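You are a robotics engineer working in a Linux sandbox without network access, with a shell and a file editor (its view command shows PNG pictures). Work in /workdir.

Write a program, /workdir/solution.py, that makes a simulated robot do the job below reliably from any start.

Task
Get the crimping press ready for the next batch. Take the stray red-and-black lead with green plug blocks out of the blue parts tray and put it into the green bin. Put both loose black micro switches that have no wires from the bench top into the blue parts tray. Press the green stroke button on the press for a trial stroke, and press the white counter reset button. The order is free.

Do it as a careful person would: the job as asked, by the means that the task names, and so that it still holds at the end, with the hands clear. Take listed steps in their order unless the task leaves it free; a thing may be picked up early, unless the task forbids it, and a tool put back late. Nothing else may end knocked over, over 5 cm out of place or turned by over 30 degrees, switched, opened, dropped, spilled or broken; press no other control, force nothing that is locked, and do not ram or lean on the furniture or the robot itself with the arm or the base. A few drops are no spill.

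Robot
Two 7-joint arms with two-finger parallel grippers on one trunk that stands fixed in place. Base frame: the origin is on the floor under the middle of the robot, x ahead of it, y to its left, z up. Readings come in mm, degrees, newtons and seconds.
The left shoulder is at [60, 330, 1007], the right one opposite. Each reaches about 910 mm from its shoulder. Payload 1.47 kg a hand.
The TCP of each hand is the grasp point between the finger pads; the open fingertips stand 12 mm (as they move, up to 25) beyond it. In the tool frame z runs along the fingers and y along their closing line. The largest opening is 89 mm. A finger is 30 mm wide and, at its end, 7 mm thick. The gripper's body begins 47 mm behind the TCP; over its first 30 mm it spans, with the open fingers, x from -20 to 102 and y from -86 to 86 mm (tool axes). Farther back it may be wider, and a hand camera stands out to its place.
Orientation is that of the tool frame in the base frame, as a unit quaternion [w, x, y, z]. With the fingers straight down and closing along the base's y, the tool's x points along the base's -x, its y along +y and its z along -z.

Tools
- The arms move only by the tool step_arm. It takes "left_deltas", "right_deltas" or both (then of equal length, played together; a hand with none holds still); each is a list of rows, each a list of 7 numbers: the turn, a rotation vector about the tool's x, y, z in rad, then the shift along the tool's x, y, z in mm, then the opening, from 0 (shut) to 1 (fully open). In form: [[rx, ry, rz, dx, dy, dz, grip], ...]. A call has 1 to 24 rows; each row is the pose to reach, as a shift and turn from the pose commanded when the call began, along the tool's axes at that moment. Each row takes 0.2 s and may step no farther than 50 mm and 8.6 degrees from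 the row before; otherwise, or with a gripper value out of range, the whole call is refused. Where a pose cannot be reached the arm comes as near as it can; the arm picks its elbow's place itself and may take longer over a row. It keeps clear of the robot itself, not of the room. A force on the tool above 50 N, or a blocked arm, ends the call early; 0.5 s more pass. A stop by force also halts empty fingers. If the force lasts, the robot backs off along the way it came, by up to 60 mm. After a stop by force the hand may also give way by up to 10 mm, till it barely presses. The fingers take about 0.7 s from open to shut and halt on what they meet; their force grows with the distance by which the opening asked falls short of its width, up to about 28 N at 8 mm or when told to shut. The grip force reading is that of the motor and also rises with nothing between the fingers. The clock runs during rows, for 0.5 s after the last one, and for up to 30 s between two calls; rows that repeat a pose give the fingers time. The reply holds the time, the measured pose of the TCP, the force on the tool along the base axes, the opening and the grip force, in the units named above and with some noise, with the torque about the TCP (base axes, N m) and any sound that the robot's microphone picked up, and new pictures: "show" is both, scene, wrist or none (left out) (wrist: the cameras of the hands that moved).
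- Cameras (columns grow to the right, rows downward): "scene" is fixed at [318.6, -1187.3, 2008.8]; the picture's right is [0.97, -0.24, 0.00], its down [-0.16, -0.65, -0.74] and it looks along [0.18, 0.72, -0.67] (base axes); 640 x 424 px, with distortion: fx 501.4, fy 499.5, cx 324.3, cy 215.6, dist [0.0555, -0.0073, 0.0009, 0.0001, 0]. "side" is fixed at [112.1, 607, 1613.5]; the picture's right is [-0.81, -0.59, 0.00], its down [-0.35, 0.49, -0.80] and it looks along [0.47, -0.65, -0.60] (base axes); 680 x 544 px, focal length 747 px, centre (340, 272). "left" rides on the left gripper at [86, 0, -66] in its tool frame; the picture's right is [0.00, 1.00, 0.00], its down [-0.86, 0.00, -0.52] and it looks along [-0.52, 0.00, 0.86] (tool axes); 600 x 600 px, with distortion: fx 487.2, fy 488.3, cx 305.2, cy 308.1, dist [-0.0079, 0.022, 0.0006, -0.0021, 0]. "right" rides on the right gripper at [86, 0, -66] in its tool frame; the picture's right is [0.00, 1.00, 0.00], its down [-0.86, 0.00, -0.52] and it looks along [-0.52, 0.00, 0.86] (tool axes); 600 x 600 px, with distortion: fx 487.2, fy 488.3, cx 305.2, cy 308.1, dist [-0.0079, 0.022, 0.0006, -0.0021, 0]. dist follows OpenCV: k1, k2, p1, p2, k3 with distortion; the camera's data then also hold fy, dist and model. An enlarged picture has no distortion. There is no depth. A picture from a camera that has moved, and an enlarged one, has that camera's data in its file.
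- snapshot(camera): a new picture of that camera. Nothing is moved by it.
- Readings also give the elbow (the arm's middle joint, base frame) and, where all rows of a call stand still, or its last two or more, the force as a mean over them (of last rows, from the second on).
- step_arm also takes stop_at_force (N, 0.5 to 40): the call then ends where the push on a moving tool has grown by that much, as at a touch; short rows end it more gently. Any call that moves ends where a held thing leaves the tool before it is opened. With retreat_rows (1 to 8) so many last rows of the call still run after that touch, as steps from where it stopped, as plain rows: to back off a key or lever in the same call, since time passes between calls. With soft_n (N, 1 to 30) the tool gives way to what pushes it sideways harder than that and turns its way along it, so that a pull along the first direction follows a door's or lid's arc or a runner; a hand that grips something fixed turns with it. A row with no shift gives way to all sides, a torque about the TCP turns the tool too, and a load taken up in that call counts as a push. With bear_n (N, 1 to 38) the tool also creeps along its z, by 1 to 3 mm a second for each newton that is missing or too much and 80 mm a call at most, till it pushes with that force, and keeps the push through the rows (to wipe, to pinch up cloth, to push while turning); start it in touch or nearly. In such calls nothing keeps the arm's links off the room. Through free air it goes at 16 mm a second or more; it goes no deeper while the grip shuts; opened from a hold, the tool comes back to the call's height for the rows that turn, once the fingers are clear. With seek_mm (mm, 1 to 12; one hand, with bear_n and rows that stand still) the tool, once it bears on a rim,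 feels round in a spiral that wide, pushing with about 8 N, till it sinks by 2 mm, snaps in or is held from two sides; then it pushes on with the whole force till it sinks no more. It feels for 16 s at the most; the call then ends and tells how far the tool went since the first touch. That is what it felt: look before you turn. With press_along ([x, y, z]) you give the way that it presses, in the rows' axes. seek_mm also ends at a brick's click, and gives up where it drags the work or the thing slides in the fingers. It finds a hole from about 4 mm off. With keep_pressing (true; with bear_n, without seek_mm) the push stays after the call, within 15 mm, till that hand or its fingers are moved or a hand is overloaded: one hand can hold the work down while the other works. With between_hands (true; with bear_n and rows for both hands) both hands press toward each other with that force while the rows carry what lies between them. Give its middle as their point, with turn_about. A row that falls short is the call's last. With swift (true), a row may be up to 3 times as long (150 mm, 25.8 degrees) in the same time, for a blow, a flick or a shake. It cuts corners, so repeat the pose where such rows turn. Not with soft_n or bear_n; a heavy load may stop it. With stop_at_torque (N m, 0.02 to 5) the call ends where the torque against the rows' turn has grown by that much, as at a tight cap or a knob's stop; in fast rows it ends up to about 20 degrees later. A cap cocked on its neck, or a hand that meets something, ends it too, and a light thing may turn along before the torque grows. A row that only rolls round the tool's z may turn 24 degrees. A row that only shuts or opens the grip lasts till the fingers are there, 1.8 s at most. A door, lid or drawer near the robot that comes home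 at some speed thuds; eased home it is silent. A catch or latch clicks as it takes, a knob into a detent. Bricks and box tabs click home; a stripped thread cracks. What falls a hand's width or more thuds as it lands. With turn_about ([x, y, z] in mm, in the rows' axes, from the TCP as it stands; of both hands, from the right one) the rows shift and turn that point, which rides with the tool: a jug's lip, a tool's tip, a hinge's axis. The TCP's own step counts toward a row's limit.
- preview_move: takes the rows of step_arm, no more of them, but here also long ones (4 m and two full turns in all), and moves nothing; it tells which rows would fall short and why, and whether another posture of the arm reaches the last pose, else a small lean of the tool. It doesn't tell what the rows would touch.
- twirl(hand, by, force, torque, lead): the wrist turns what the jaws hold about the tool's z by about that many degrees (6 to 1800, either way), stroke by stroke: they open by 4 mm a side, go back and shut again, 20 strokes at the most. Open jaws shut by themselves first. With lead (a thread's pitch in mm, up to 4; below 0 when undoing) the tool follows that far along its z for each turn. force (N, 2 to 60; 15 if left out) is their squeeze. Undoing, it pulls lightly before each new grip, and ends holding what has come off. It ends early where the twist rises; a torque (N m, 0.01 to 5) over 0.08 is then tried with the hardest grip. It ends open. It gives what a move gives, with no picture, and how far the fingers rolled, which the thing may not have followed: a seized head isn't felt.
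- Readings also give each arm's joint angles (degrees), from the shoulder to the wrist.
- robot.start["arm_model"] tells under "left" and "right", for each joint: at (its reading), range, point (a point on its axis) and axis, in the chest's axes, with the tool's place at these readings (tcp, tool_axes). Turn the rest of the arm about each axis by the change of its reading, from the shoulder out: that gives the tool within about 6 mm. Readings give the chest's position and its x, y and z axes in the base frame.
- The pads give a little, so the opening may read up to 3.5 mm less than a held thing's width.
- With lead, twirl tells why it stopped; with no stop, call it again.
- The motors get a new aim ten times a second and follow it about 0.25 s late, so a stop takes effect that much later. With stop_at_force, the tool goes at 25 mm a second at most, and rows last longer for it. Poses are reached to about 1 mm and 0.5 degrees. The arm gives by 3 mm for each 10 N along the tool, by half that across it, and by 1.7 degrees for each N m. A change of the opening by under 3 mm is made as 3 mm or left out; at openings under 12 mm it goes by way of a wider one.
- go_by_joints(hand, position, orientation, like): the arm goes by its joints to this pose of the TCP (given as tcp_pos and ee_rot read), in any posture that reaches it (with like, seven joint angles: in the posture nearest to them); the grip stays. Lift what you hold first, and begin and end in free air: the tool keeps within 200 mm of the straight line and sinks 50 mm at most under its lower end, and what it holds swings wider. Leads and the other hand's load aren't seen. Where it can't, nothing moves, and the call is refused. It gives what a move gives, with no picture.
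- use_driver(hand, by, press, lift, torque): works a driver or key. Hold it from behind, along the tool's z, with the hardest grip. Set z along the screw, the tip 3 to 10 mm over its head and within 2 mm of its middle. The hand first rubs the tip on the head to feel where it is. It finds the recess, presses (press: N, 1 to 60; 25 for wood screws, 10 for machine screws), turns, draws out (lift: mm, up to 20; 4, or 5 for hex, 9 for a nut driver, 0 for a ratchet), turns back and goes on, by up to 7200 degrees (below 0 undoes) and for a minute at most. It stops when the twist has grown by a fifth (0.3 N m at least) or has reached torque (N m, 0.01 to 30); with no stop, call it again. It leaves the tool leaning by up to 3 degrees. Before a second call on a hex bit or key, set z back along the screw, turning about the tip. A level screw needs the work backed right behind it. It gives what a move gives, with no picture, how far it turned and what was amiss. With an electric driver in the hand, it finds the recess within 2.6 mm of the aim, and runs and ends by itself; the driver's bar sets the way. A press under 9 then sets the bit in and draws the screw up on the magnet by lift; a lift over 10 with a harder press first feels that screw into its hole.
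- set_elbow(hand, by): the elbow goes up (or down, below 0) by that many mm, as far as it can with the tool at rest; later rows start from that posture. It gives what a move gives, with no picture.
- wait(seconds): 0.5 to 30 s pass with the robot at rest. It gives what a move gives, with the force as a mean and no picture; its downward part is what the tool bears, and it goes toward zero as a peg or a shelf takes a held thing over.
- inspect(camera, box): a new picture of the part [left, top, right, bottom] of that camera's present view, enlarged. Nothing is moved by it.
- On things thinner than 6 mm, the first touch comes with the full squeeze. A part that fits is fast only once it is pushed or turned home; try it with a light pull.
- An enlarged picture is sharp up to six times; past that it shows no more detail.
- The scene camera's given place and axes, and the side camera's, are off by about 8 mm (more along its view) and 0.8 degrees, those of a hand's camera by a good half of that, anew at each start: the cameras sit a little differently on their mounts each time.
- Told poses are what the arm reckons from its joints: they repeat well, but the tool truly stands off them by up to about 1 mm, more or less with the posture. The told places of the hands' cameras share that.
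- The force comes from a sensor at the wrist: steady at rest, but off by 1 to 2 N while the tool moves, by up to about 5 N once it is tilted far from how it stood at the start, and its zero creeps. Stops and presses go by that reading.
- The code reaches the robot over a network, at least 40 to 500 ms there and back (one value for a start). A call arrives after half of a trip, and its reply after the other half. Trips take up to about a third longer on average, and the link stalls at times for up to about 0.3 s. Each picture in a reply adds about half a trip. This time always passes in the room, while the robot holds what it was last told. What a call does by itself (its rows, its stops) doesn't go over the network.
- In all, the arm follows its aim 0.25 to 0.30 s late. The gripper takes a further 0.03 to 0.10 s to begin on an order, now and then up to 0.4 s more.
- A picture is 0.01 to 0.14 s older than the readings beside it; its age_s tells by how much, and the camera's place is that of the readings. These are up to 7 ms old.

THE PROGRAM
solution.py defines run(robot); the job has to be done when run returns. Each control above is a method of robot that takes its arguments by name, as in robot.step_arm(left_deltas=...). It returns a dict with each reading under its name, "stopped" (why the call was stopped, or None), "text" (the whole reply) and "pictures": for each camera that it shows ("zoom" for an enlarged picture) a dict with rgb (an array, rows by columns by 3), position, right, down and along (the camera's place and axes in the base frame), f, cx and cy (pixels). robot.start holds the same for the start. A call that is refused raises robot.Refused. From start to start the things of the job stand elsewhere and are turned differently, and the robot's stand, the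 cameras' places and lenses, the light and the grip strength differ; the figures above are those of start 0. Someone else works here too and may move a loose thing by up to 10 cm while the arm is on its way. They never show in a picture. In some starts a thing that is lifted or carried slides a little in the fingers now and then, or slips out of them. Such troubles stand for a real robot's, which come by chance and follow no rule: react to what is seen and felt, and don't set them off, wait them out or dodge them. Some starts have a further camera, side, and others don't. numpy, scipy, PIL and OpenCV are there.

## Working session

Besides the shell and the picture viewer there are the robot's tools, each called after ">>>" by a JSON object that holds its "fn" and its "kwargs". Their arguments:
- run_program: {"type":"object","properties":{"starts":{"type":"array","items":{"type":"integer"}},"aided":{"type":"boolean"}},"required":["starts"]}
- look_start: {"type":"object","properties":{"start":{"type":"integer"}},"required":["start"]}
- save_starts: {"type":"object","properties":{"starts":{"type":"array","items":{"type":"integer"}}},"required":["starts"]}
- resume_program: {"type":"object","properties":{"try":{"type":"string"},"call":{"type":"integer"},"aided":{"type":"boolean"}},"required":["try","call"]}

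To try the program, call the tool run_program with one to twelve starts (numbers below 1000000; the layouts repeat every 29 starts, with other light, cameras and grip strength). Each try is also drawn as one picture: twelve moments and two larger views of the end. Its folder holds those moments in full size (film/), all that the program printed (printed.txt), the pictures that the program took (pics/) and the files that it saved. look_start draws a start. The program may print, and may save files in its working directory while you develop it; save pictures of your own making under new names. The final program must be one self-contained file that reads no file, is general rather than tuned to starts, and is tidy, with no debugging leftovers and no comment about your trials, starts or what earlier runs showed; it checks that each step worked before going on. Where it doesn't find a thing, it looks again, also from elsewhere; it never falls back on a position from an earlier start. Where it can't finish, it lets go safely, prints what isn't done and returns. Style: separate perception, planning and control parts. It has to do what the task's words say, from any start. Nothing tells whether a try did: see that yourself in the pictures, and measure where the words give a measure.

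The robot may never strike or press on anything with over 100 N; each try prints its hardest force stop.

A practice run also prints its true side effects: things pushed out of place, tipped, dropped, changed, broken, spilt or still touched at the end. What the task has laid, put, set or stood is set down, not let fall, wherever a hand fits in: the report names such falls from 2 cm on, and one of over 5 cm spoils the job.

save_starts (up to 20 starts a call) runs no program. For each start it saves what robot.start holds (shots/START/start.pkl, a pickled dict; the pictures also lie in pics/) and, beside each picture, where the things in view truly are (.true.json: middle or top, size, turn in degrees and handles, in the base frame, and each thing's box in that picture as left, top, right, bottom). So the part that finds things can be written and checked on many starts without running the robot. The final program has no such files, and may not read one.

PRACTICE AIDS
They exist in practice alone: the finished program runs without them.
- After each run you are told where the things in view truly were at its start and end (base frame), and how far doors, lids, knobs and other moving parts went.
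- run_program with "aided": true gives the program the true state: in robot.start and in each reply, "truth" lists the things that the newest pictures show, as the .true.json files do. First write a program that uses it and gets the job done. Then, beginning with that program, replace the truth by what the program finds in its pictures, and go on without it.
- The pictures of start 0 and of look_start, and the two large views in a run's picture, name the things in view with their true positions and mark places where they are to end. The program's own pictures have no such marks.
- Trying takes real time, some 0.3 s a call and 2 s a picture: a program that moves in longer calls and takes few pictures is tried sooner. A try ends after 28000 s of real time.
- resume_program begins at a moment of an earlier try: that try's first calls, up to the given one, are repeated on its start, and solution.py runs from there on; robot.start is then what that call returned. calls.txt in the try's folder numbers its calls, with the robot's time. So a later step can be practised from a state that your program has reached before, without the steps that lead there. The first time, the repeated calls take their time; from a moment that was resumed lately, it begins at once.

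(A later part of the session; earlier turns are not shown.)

View /workdir/runs/021_start225/film.png

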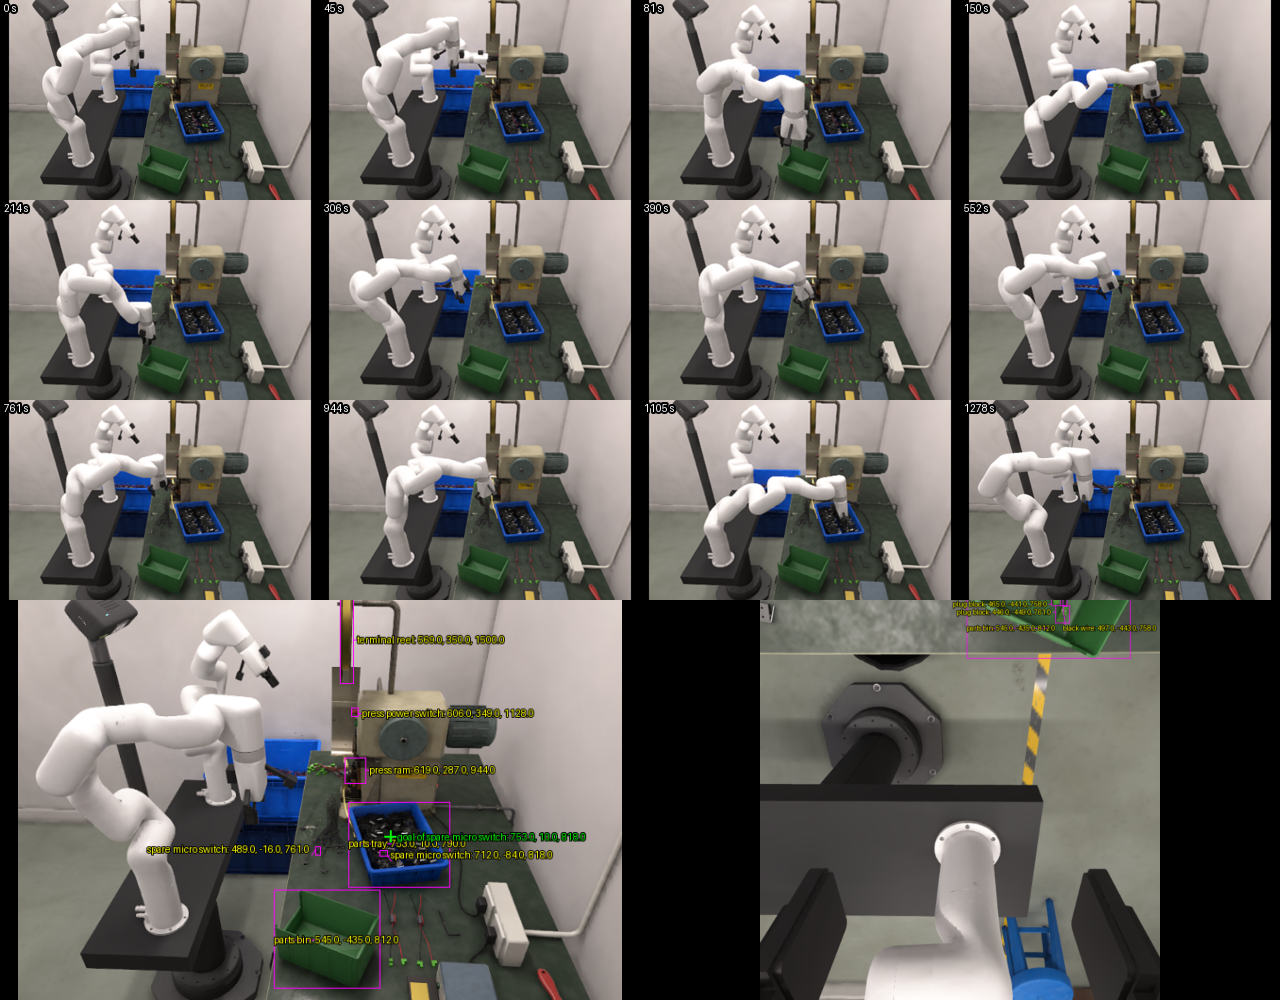

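```bash
cd /workdir; md5sum solution.py backup/021/solution.py; wc -l src/*.py
```

```text
1b996207e1688c8b4f4b397f2d28ab9a  solution.py
1b996207e1688c8b4f4b397f2d28ab9a  backup/021/solution.py
   97 src/10_geometry.py
  108 src/20_models.py
  202 src/30_camera.py
  130 src/40_press.py
  127 src/45_containers.py
  208 src/50_switches.py
  117 src/55_lead.py
  134 src/70_planning.py
  128 src/75_grasps.py
  110 src/80_control.py
   98 src/85_pressjob.py
  382 src/90_benchjob.py
   28 src/99_run.py
 1869 total
```

```bash
cd /workdir; ls runs/021_start225 | head; cat runs/021_start225/printed.txt | head -50; sed -n 130,200p runs/021_start225/calls.txt
```

```text
calls.txt
film
film.png
pics
printed.txt
solution.py
switch: it slipped out of the fingers
switch: no loose switch was found
switch: no loose switch was found
switch: no loose switch was found
switch: no loose switch was found
switch: no loose switch was found
switch: no loose switch was found
Not done: the second switch into the tray (gave up after 7 attempts)
130 257.2 s snapshot
131 257.4 s inspect
132 262.0 s step_arm
133 263.7 s step_arm
134 263.8 s snapshot
135 265.3 s step_arm
136 266.1 s step_arm
137 266.9 s step_arm
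138 270.3 s step_arm
139 271.5 s step_arm
140 273.7 s step_arm
141 276.0 s step_arm
142 277.2 s step_arm
143 278.6 s step_arm
144 280.0 s step_arm
145 281.0 s step_arm
146 282.2 s step_arm
147 284.1 s step_arm
148 286.7 s step_arm
149 288.3 s go_by_joints
150 293.4 s step_arm
151 294.5 s step_arm
152 294.6 s snapshot
153 296.8 s step_arm
154 296.9 s snapshot
155 300.9 s step_arm
156 301.0 s snapshot
157 306.2 s step_arm
158 307.2 s step_arm
159 307.3 s snapshot
160 312.6 s step_arm
161 316.0 s step_arm
162 316.1 s snapshot
163 319.3 s step_arm
164 319.4 s snapshot
165 324.5 s step_arm
166 324.6 s snapshot
167 331.3 s step_arm
168 336.6 s step_arm
169 339.2 s step_arm
170 339.3 s snapshot
171 339.5 s inspect
172 341.4 s inspect
173 346.8 s step_arm
174 350.6 s step_arm
175 350.6 s snapshot
176 350.8 s inspect
177 352.3 s inspect
178 358.0 s step_arm
179 362.9 s step_arm
180 363.0 s snapshot
181 363.1 s inspect
182 367.8 s step_arm
183 367.9 s snapshot
184 368.0 s inspect
185 370.0 s inspect
186 372.0 s inspect
187 373.9 s inspect
188 376.0 s inspect
189 380.4 s step_arm
190 381.6 s go_by_joints
191 385.0 s step_arm
192 385.1 s snapshot
193 385.3 s inspect
194 389.6 s step_arm
195 389.7 s snapshot
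196 389.8 s inspect
197 398.3 s step_arm
198 400.1 s step_arm
199 400.2 s snapshot
200 400.4 s inspect
```

```bash
cd /workdir; cat src/50_switches.py src/90_benchjob.py
```

```text
# ======================================================================================
# Perception: micro switches
# ======================================================================================

FINE_PITCH = 0.4


def edge_field(rgb, pitch):
    """The edges of an image as two channels: the cosine and sine of twice their direction,
    scaled by how sharp they are. Grey against green counts as much as dark against bright."""
    logs = np.log(rgb.astype(np.float32) + 15)
    tint = logs[..., 1] - (logs[..., 0] + logs[..., 2]) / 2
    doubled, energy = 0, 0.16 ** 2
    for channel, gain, blur in ((logs.mean(-1), 1.0, 0.6), (tint, 2.2, 1.0)):
        smooth = cv2.GaussianBlur(channel, (0, 0), blur)
        dx, dy = (cv2.Sobel(smooth, cv2.CV_32F, *order, scale=gain / (8 * pitch)) for order in ((1, 0), (0, 1)))
        doubled, energy = doubled + np.dstack([dx * dx - dy * dy, 2 * dx * dy]), energy + dx * dx + dy * dy
    return doubled / energy[..., None]


def correlation(edges, model):
    """How well a model's edges fit at each place. The model is first balanced over the
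    directions, so that a bundle of parallel wires scores nothing."""
    strength = np.linalg.norm(model, axis=-1, keepdims=True)
    balanced = model - strength * model.sum((0, 1)) / strength.sum()
    return cv2.matchTemplate(edges, balanced, cv2.TM_CCORR) / np.sum(balanced * model)


@lru_cache(maxsize=None)
def switch_faces():
    """The model's faces as (corners, normal, brightness, holes, middle of their part)."""
    faces = []
    angles = np.linspace(0, 2 * np.pi, 12, endpoint=False)
    ring = HOLE_RADIUS * np.column_stack([np.cos(angles), np.sin(angles), 0 * angles])
    for (middle, size, yaw, brightness), axis, side in product(SWITCH_PARTS, range(3), (1, -1)):
        square = np.roll([(side, 1, 1), (side, 1, -1), (side, -1, -1), (side, -1, 1)], axis, axis=1)
        outline = Placement(np.array(middle), yaw).to_base(square * np.array(size) / 2)
        holes = [ring + [*hole, outline[0, 2]] for hole in SWITCH_HOLES if size is SWITCH_BODY and axis == 2]
        faces.append((outline, side * turned_about_z(yaw)[:, axis], brightness, holes, middle))
    return faces


def drawn_switch(axes, sight):
    """The edges of a switch with the given axes, as laid out on a level plan through its middle
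    from the direction `sight`."""
    fine, half = 3, int(SWITCH_RADIUS / FINE_PITCH)
    image = np.full((fine * (2 * half + 1),) * 2 + (3,), (85, 110, 85), np.uint8)
    flatten = axes.T @ np.array([[1.0, 0.0], [0.0, 1.0], -sight[:2] / sight[2]]) * fine / FINE_PITCH
    toward = sight @ axes

    def fill(outline, brightness):
        cells = np.round(16 * (outline @ flatten + (len(image) - 1) / 2)).astype(np.int32)
        cv2.fillConvexPoly(image, cells, (brightness,) * 3, shift=4)

    def nearness(face):
        x, y, _ = face[4]
        return np.sign(x) * toward[0], y * toward[1]

    facing = [face for face in switch_faces() if face[1] @ toward > 0]
    for outline, normal, brightness, holes, _ in sorted(facing, key=nearness):
        fill(outline, brightness * (0.4 + 0.6 * abs(normal @ axes[2])))
        for hole in holes:
            fill(hole, 10)
    return edge_field(cv2.resize(image, None, fx=1 / fine, fy=1 / fine, interpolation=cv2.INTER_AREA), FINE_PITCH)


@dataclass
class Switch:
    centre: np.ndarray
    axes: np.ndarray
    likeness: float
    wiring: float = 1.0

    @property
    def stands_on_end(self):
        return abs(self.axes[2, 2]) < 0.5

    @property
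    def is_bare(self):
        return self.wiring < 0.35

    @property
    def may_be_loose(self):
        """Behind the raised sleeves of one that stands on end, other wires may pass for its own."""
        return self.likeness > 0.44 and (self.is_bare or self.stands_on_end)

    def agrees_with(self, other):
        turn = Rotation.from_matrix(self.axes.T @ other.axes).magnitude()
        return turn < rad(12) and np.linalg.norm(self.centre - other.centre) < 6

    @property
    def points(self):
        return np.vstack([face[0] for face in switch_faces()]) @ self.axes.T + self.centre


def is_loose(sightings):
    """Whether agreeing sightings from different sides are enough to show that a switch has no wires."""
    bare = sum(switch.is_bare for switch in sightings)
    return bare >= 2 or (bare == 1 and len(sightings) >= 3)


def resting_height(axes):
    return np.abs(axes[2]) @ SWITCH_BODY / 2


def match_switches(view, spot, reach, poses):
    """For each of the model's poses, its best match within `reach` of a spot on the bench."""
    fields = {}
    for axes in poses:
        height = round(resting_height(axes), 1)
        if height not in fields:
            plan = Plan(spot + height * UP, reach + SWITCH_RADIUS, FINE_PITCH)
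            fields[height] = plan, edge_field(view.laid_out(plan), FINE_PITCH) * view.sees(plan.points)[..., None]
        plan, edges = fields[height]
        model = drawn_switch(axes, unit(view.origin - plan.centre))
        scores = correlation(edges, model)
        _, best, _, cell = cv2.minMaxLoc(scores)
        yield Switch(plan.to_base(np.add(cell, len(model) // 2)), axes, best)


def wiring(view, switch):
    """How plainly a wire runs on from the sleeve that shows the least of one: 0 to 1."""
    along, across = np.meshgrid(np.arange(-2.0, 9.0, FINE_PITCH), np.arange(-4.0, 4.1, FINE_PITCH))
    outward = -switch.axes[:, 0]
    sideways = unit(np.cross(outward, view.origin - switch.centre))
    traces = []
    for tip in SLEEVE_TIPS @ switch.axes.T + switch.centre:
        points = tip + along[..., None] * outward + across[..., None] * sideways
        lengthwise = -edge_field(view.smoothly_sampled(points, FINE_PITCH), FINE_PITCH)[..., 0]
        lengthwise[view.sees(points) == 0] = 1.0
        fan = (np.abs(across) < 1.5 + 0.3 * along) * np.maximum(lengthwise, 0)
        traces.append(fan.max(0)[(along[0] > 1.5) & (along[0] < 5.5)].mean())
    return float(min(traces))


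def refined(view, switch, level, reach):
    """The best match that is shifted and turned only a little from the given one."""
    turns = [turned_about_z(yaw) @ switch.axes for yaw in rad(np.arange(-8, 9, 2))]
    return max(match_switches(view, at_height(switch.centre, level), reach, turns), key=lambda match: match.likeness)


def switches_near(view, spot, reach, rests=SWITCH_RESTS):
    """The switches that a close view shows around a spot on the bench, the plainest first."""
    poses = [turned_about_z(yaw) @ rest for rest in rests for yaw in rad(np.arange(0, 360, 6))]
    found = []
    for rough in sorted(match_switches(view, spot, reach, poses), key=lambda match: -match.likeness):
        if rough.likeness > 0.33 and all(np.linalg.norm((rough.centre - other.centre)[:2]) > 11 for other in found):
            switch = refined(view, rough, spot[2], reach=2.0)
            found.append(replace(switch, wiring=wiring(view, switch)))
    return found


def switch_again(view, switch, level):
    """The switch as the view from over it places it, or None if it is gone.
    It is taken to be where it was if the view does not show enough of that place."""
    if view.sees(switch.points[None]).mean() < 0.7:
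        return switch
    again = refined(view, switch, level, reach=6.0)
    return again if again.likeness > 0.35 else None


def has_appeared(before, after, spot):
    """Whether two views from one place differ at a spot, as when a switch has been set down there."""
    old, new = (np.log(view.laid_out(Plan(spot, half_width, FINE_PITCH)).mean(-1) + 15)
                for view, half_width in ((before, 11), (after, 8)))
    return cv2.matchTemplate(old, new, cv2.TM_CCOEFF_NORMED).max() < 0.8


def busy_spots(views, cell):
    """Spots on the bench where every view shows edges of many directions, as on a switch.
    Those that lie alone and have no colour come first."""
    plan = Plan(cell.bench.to_base([*np.mean(WORK_AREA, axis=0), 3.0]), 400, 1.0)
    disc = plan.disc(21)
    busy, colour, count = np.full(plan.points.shape[:2], np.inf, np.float32), 0, 0
    for view in views:
        rgb, seen = view.laid_out(plan), cell.bench_view(view).sees(plan.points)
        edges = edge_field(rgb, 0.6) * seen[..., None]
        mixed = averaged(np.linalg.norm(edges, axis=-1), disc) - np.linalg.norm(averaged(edges, disc), axis=-1)
        whole = averaged(seen, disc) > 0.9
        busy, count = np.where(whole, np.minimum(busy, mixed), busy), count + whole
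        colour = np.maximum(colour, averaged((is_red(rgb) | is_plug(rgb)) * seen, disc))
    busy = cv2.GaussianBlur(np.nan_to_num(busy, posinf=0.0), (0, 0), 2.0)
    peaks = (busy > 0.08) & (busy >= cv2.dilate(busy, plan.disc(21))) & cell.is_near_work(plan.points, 0.0)
    doubt = (averaged(busy, plan.disc(71)) + 0.03) / (busy + 1e-3) + 10 * colour + 0.15 * (count < 2)
    return list(plan.points[peaks][np.argsort(doubt[peaks])] - 3 * UP)


class Clutter:
    """What lies on the bench around a switch: wires count a little, other switches a lot."""

    def __init__(self, view, switch, level):
        self.plan = plan = Plan(at_height(switch.centre, level + 3), 55, FINE_PITCH)
        shape = plan.points.shape[:2]
        own = filled_hull(shape, plan.to_cells(view.on_level(view.project(switch.points), plan.centre[2])))
        edges = np.linalg.norm(edge_field(view.laid_out(plan), FINE_PITCH), axis=-1)
        self.wires = edges * view.sees(plan.points) * (cv2.dilate(own, plan.disc(3)) == 0)
        solid = np.zeros(shape, np.uint8)
        for other in switches_near(view, at_height(switch.centre, level), 38, SWITCH_RESTS[:2]):
            if np.linalg.norm((other.centre - switch.centre)[:2]) > 12 and other.likeness > 0.38:
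                for part in np.split(other.points, len(SWITCH_PARTS)):
                    solid |= filled_hull(shape, plan.to_cells(part))
        self.solid = np.clip(1 - ndimage.distance_transform_edt(1 - solid) * FINE_PITCH / 4, 0, 1) * solid.max()

    def cost(self, points):
        columns, rows = np.clip(np.round(self.plan.to_cells(points)), 0, 2 * self.plan.middle).astype(int).T
        return 10 * self.wires[rows, columns].mean() + 9 * self.solid[rows, columns].max()


# ======================================================================================
# Control: the lead and the switches
# ======================================================================================

class Setback(Exception):
    """An attempt failed in a way that a fresh look may mend."""


class Slip(Setback):
    """The load left the fingers."""


class Snag(Setback):
    """The load held on to the bench."""


@dataclass
class Load:
    """What the hand holds: its points in the tool frame, and the pose at which it was taken."""
    points: np.ndarray
    taken_at: Pose


class BenchJob:
    """Moves the lead and the switches with the right hand."""

    ATTEMPTS = 7
    # Points on the bench in the press's frame, with the camera's side and tilt in degrees.
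    SURVEY = ((-110, -320, 130, 22), (-70, -480, 90, 25), (-20, -330, -5, 25), (20, -300, -100, 22),
              (-80, -700, -100, 24), (-60, -670, -10, 22), (-80, -700, 120, 24))

    def __init__(self, robot, press):
        self.arm = Arm(robot, "right", rest_roll=0.0)
        self.cell = Cell(press, press.origin[2] - PRESS_HEIGHT)
        self.calibrated = False
        self.views = []              # of the last survey; emptied when things may have changed
        self.spots = None            # places from that survey that may hold a loose switch
        self.other_leads = None      # the ferrites of the leads that belong on the bench
        self.set_down = []           # where switches were put into the tray
        self.left_over_tray = 0      # switches that left the hand there in a setback
        self.missed = []             # where the look from over a thing did not show it
        self.tied = []               # where switches did not come free
        self.empty_searches = 0
        self.failed_grasps = []
        self.load = None

    @property
    def planner(self):
        return Planner(self.arm.reach, self.cell.obstacles)

    # ---- moving and looking

    def _travel(self, pose):
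        load = self.load.points if self.load else NO_LOAD
        route = pose and self.planner.route(self.arm.pose, pose, self.arm.opening, load)
        if not route:
            raise Setback("there is no free way")
        for step in route:
            arrived = self.arm.move(step)
            self._check_load()
            if not arrived:
                raise Setback("the arm fell short")

    def _rest(self):
        self._travel(Pose(self.arm.reach.shoulder + REST_PLACE, 0.0))
        if self.arm.twist > rad(8):
            self.arm.untwist()

    def _go(self, pose):
        """Travel to a pose, by way of the rest posture if the arm is twisted and the hand is empty."""
        if pose and self.arm.twist > rad(35) and not self.load:
            with suppress(Setback):
                self._rest()
        self._travel(pose)

    def _check_load(self):
        if self.load and self.arm.is_empty:
            self.load = None
            raise Slip("it slipped out of the fingers")

    def _look_at(self, target, yaw, tilt, distance):
        self._go(self.planner.viewpoint(target, yaw, tilt, distance))
        return self.arm.look()

    def _survey(self, turn=0.0):
        """Look over the bench from all sides, and find the tray and the bin."""
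        self.arm.set_opening(FULL_OPENING)
        with suppress(Setback):
            self._rest()
        views = []
        for x, y, yaw, tilt in self.SURVEY:
            with suppress(Setback):
                views.append(self._look_at(self.cell.bench.to_base([x, y, 0.0]), rad(yaw) + turn, rad(tilt), 490))
        if not self.calibrated:
            self.arm.mount, details = calibrate([view.picture for view in views], -UP)
            level = bench_level(details, self.cell.level)
            self.calibrated, self.cell.level = level is not None, level or self.cell.level
            views = [view.remounted(self.arm.mount) for view in views]
        for model in (TRAY, BIN):
            placement = find_container(views, model, self.cell.level)
            if placement is None:
                raise Setback("the tray or the bin was not found")
            self.cell.places[model] = placement
        self.views, self.spots = views, None

    def _find_again(self, model):
        """Look past the load at a container, from one side after another. How far it has moved."""
        known = self.cell.places[model]
        middle = known.to_base([0.0, 0.0, model.height / 2])
        roll = self.arm.reach.roll(self.arm.pose)
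        for side in sorted(rad([100, 30, -30, -100]), key=lambda side: abs(side - roll)):
            yaw = self.arm.reach.bearing(middle) + side
            view = self._look_at(middle - 45 * heading(yaw), yaw, rad(20), 470)
            placement = find_container([view], model, self.cell.level)
            if placement is not None:
                self.cell.places[model] = placement
                return np.linalg.norm(placement.origin - known.origin)
        raise Setback("the tray or the bin was not found")

    # ---- picking up and setting down

    def _hover(self, grasp):
        if grasp is None:
            raise Setback("there is no room for a grasp")
        self.arm.set_opening(grasp.opening)
        self._go(grasp.pose.backed(HOVER))
        return self.arm.look()

    def _latest(self, sighting, again, place):
        """The sighting from over a thing. Without one the thing has been moved, unless it was
        missed there before and then found again: in that case the earlier sighting stands."""
        if again is None and all(np.linalg.norm(place - other) > 10 for other in self.missed):
            self.missed.append(place)
            raise Setback("it has moved")
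        return again or sighting

    def _take(self, grasp, points, rise):
        """Feel down to the support, come up by `rise`, shut the fingers on the thing with these points, and lift."""
        arm = self.arm
        if not arm.move(grasp.pose.backed(18.0), stride=15.0, tolerance=0.8):
            raise Setback("the way down was blocked")
        arm.touch(grasp.pose.backed(-14.0), rise)
        if abs(grasp.pose.axes[2, 1]) > 0.14:        # one finger is lower: closer together, they get deeper
            arm.set_opening(grasp.width + 2.0)
            arm.touch(arm.pose.backed(-6.0), 0.0, stride=0.6)
        arm.grip(grasp.width)
        if arm.is_empty or arm.width > grasp.width + 4:
            raise Setback("the grasp missed")
        self.load = Load((points - grasp.pose.position) @ grasp.pose.axes, arm.pose)
        snagged = arm.feel(arm.pose.backed(14.0), force=5.0)
        self._check_load()
        if snagged or not arm.move(grasp.pose.backed(HOVER), stride=15.0):
            self._check_load()
            raise Snag("it does not come free")

    def _release(self, above):
        self.arm.set_opening(self.arm.width + 6.0)
        self.load = None
        self.arm.feel(self.arm.pose.backed(10.0), force=6.0)
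        self.arm.move(above, stride=20.0)

    def _put(self, model, plan, height):
        """Carry the load over a container, make sure that it still stands there, and set the load down.
        `plan` gives the pose for that, and is told where the way down has been blocked.
        Returns the load's new place, and the view from over it that was taken before."""
        arm, blocked, confirmed = self.arm, [], False
        for _ in range(4):
            pose = plan(blocked)
            if pose is None:
                raise Setback("there is no room to set it down")
            above = pose.shifted(height * UP)
            self._go(above)
            view = arm.look()
            if confirmed or is_still_there(view, model, self.cell.places[model]):
                arm.move(above, tolerance=0.8)
                if not arm.feel(pose.shifted(16 * UP), force=6.0, stride=5.0):
                    arm.touch(pose.shifted(-12 * UP), 0.0)
                self._check_load()
                if arm.pose.position[2] < pose.position[2] + 14:
                    place = arm.pose.position + arm.pose.axes @ self.load.points.mean(0)
                    self._release(above)
                    return place, view
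                blocked.append(pose.position)
                arm.move(above, stride=20.0)
            confirmed = self._find_again(model) < model.play
        raise Setback("the way into the container was blocked")

    def _is_over_tray(self, margin):
        return TRAY.holds(self.cell.places[TRAY], self.arm.pose.position, margin)

    def _lower_load(self):
        """Over the heap in the tray, straight down. From elsewhere back to where it was taken, if there is a way."""
        arm, source = self.arm, self.load.taken_at
        with suppress(Setback):
            if arm.miss(source) > HOVER + 10 and not self._is_over_tray(HEAP_MARGIN):
                self._travel(source.backed(HOVER))
        below = replace(arm.pose, position=at_height(arm.pose.position, self.cell.level))
        if not arm.is_empty:
            arm.touch(source.backed(-14.0) if arm.miss(source) <= HOVER + 10 else below, 0.0, stride=3.0)

    def _back_off(self):
        """Set down whatever is held, and lift the hand clear."""
        arm = self.arm
        if self.load:
            self._lower_load()
        if arm.opening == 0.0:
            arm.set_opening(arm.width + 6.0)
        self.load = None
        if arm.pose.position[2] < self.cell.level + BIN.height + 70:
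            arm.move(arm.pose.backed(25.0), stride=15.0)
            top = at_height(arm.pose.position, self.cell.level + BIN.height + 90)
            arm.move(self.planner.within_reach(replace(arm.pose, position=top)), stride=20.0)

    def _persist(self, step, name):
        """Try a step until it works, with a new survey after each setback, refused call or failed fit."""
        for attempt in range(self.ATTEMPTS):
            try:
                if not self.views:
                    self._survey(rad((0, 25, -25)[attempt % 3]))
                return step(attempt)
            except (Setback, self.arm.robot.Refused, ValueError, IndexError, cv2.error) as setback:
                print(f"{name}: {setback}")
                self._back_off()
                self.views = []
        raise Unfinished(f"gave up after {self.ATTEMPTS} attempts")

    # ---- the lead

    def _lead_is_in_bin(self):
        placement = self.cell.places[BIN]
        self.arm.set_opening(FULL_OPENING)
        side = self.arm.reach.bearing(placement.origin)
        return lies_in_bin(self._look_at(placement.origin, side, 0.0, 440), placement)

    def _look_for_lead(self, place, reach, attempt):
        """A close look at a place, from a side that changes with the attempt."""
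        self.arm.set_opening(FULL_OPENING)
        side = self.arm.reach.bearing(place) + rad((120, -120, 60)[attempt % 3])
        leads = leads_near(self._look_at(place, side, rad(15), 380), place, reach)
        for lead in leads:
            if all(np.linalg.norm(lead.ferrite.origin - other) > 25 for other in self.other_leads):
                return lead
        raise Setback("the lead was not found")

    def _find_lead(self, attempt):
        """From the survey, else by a look into the tray. Once dropped, it may hang on a rim."""
        if self.other_leads is None:
            self.other_leads = bench_leads(self.views, self.cell)
        place = stray_ferrite(self.views, self.cell, self.other_leads, (None, 45, 90, 135) if attempt else (None,))
        if place is not None:
            return self._look_for_lead(place, 25, attempt)
        heap = self.cell.places[TRAY].to_base([0.0, 0.0, TRAY.floor + FERRITE_RADIUS])
        return self._look_for_lead(heap, TRAY.inside[0], attempt)

    def _take_lead(self, lead):
        view = self._hover(plan_lead_grasp(self.planner, lead))
        lead = replace(lead, ferrite=self._latest(lead, lead_again(view, lead), lead.ferrite.origin).ferrite)
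        grasp = plan_lead_grasp(self.planner, lead)
        if grasp is None or self.arm.miss(grasp.pose.backed(HOVER)) > 25:
            self._hover(grasp)
        self._take(grasp, lead.hanging, rise=0.3)
        return grasp

    def _move_lead(self, attempt):
        if attempt and self._lead_is_in_bin():
            print("The lead has come to lie in the bin.")
            return
        lead = self._find_lead(attempt)
        grasp = self._take_lead(lead)
        shift = plan_drawing_nearer(self.planner, self.cell, lead, grasp)
        if shift is not None:
            nearer = grasp.pose.shifted(shift)
            self._put(TRAY, lambda _: nearer, OVER_TRAY)
            self._take_lead(self._look_for_lead(lead.ferrite.origin + shift, 25, attempt))
        self._put(BIN, lambda _: plan_into_bin(self.planner, self.cell, self.arm.width + 6, self.load.points), OVER_BIN)
        if not self._lead_is_in_bin():
            raise Setback("it does not lie wholly in the bin")

    def move_lead(self):
        self._persist(self._move_lead, "lead")

    # ---- the switches

    def _shows_well(self, view, spot):
        sight = view.origin - spot
        return (np.linalg.norm(sight) < 460 and unit(sight)[2] > 0.78 and self.planner.has_sight(self.arm.pose, spot)
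                and view.sees(Plan(spot, 40, 20).points).all())

    def _look_closely(self, spot, side):
        """A view of a spot from a side of the arm's line to it, or None if the hand can't get there."""
        with suppress(Setback):
            return self._look_at(spot, self.arm.reach.bearing(spot) + side, rad(22), 360)
        return None

    def _candidate_at(self, view, spot, reach):
        """The plainest switch around a spot that may be loose, and its enlarged picture, or None."""
        close = self.cell.bench_view(self.arm.zoom(view, spot, 62))
        for switch in switches_near(close, spot, reach):
            if (switch.may_be_loose and all(np.linalg.norm(switch.centre - place) > 12 for place in self.tied)
                    and not is_ferrite(close, at_height(switch.centre, self.cell.level))):
                return switch, close
        return None

    def _confirmed(self, switch, close):
        """Look at a candidate from further sides. Its plainest sighting if it proves loose, else None."""
        found, spot = [(switch, close)], at_height(switch.centre, self.cell.level)
        for side in np.copysign(1.0, self.arm.reach.roll(self.arm.pose)) * rad([-80, -135, -25, 30, 135]):
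            view = self._look_closely(spot, side)
            if view is None:
                continue
            again = self._candidate_at(view, spot, 5)
            if again is None or not again[0].agrees_with(switch):
                break
            found.append(again)
            if is_loose([seen for seen, _ in found]):
                return max(found, key=lambda sighting: sighting[0].likeness)
        return None

    def _find_loose_switch(self, attempt):
        """Enlarge one spot after another until a switch proves to have no wires."""
        if self.spots is None:
            self.spots = busy_spots(self.views, self.cell)
        self.arm.set_opening(FULL_OPENING)
        view = None
        while self.spots:
            spot = self.spots.pop(0)
            if view is None or not self._shows_well(view, spot):
                view = self._look_closely(spot, rad((90, -90, 0)[attempt % 3]))
            candidate = view and self._candidate_at(view, spot, 20)
            if candidate:
                view, found = None, self._confirmed(*candidate)
                if found:
                    return found
        return None

    def _carry_switch(self, switch, close):
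        clutter = Clutter(close, switch, self.cell.level)
        grasp = plan_switch_grasp(self.planner, switch, clutter, self.cell.level, self.failed_grasps)
        view = self.cell.bench_view(self._hover(grasp))
        seen = self._latest(switch, switch_again(view, switch, self.cell.level), switch.centre)
        self.failed_grasps.append(grasp)
        self._take(replace(grasp, pose=grasp.pose.shifted(seen.centre - switch.centre)), seen.points, rise=0.8)
        self.failed_grasps = []

        def plan(blocked):
            return plan_into_tray(self.planner, self.cell, self.arm.pose, self.arm.width + 6, self.set_down + blocked)

        place, before = self._put(TRAY, plan, OVER_TRAY)
        if not has_appeared(before, self.arm.look(), place):
            raise Slip("it does not show where it was set down")
        self.set_down.append(place)

    def _move_switch(self, attempt):
        found = self._find_loose_switch(attempt)
        if found is None:
            self.empty_searches, self.tied = self.empty_searches + 1, []
            if self.left_over_tray and self.empty_searches >= 2:
                self.left_over_tray -= 1
                print("A switch left the hand over the tray and was not found on the bench: it is taken to be in.")
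                return
            raise Setback("no loose switch was found")
        self.empty_searches = 0
        try:
            self._carry_switch(*found)
        except Snag:
            self.tied.append(found[0].centre)
            raise
        except Setback as setback:
            if self.load and self._is_over_tray(HEAP_MARGIN) or isinstance(setback, Slip) and self._is_over_tray(-20):
                self.left_over_tray += 1
                self.set_down.append(self.arm.pose.position)
            raise

    def move_switch(self):
        self._persist(self._move_switch, "switch")

    def park(self):
        self._back_off()
        with suppress(Setback):
            self._rest()
```

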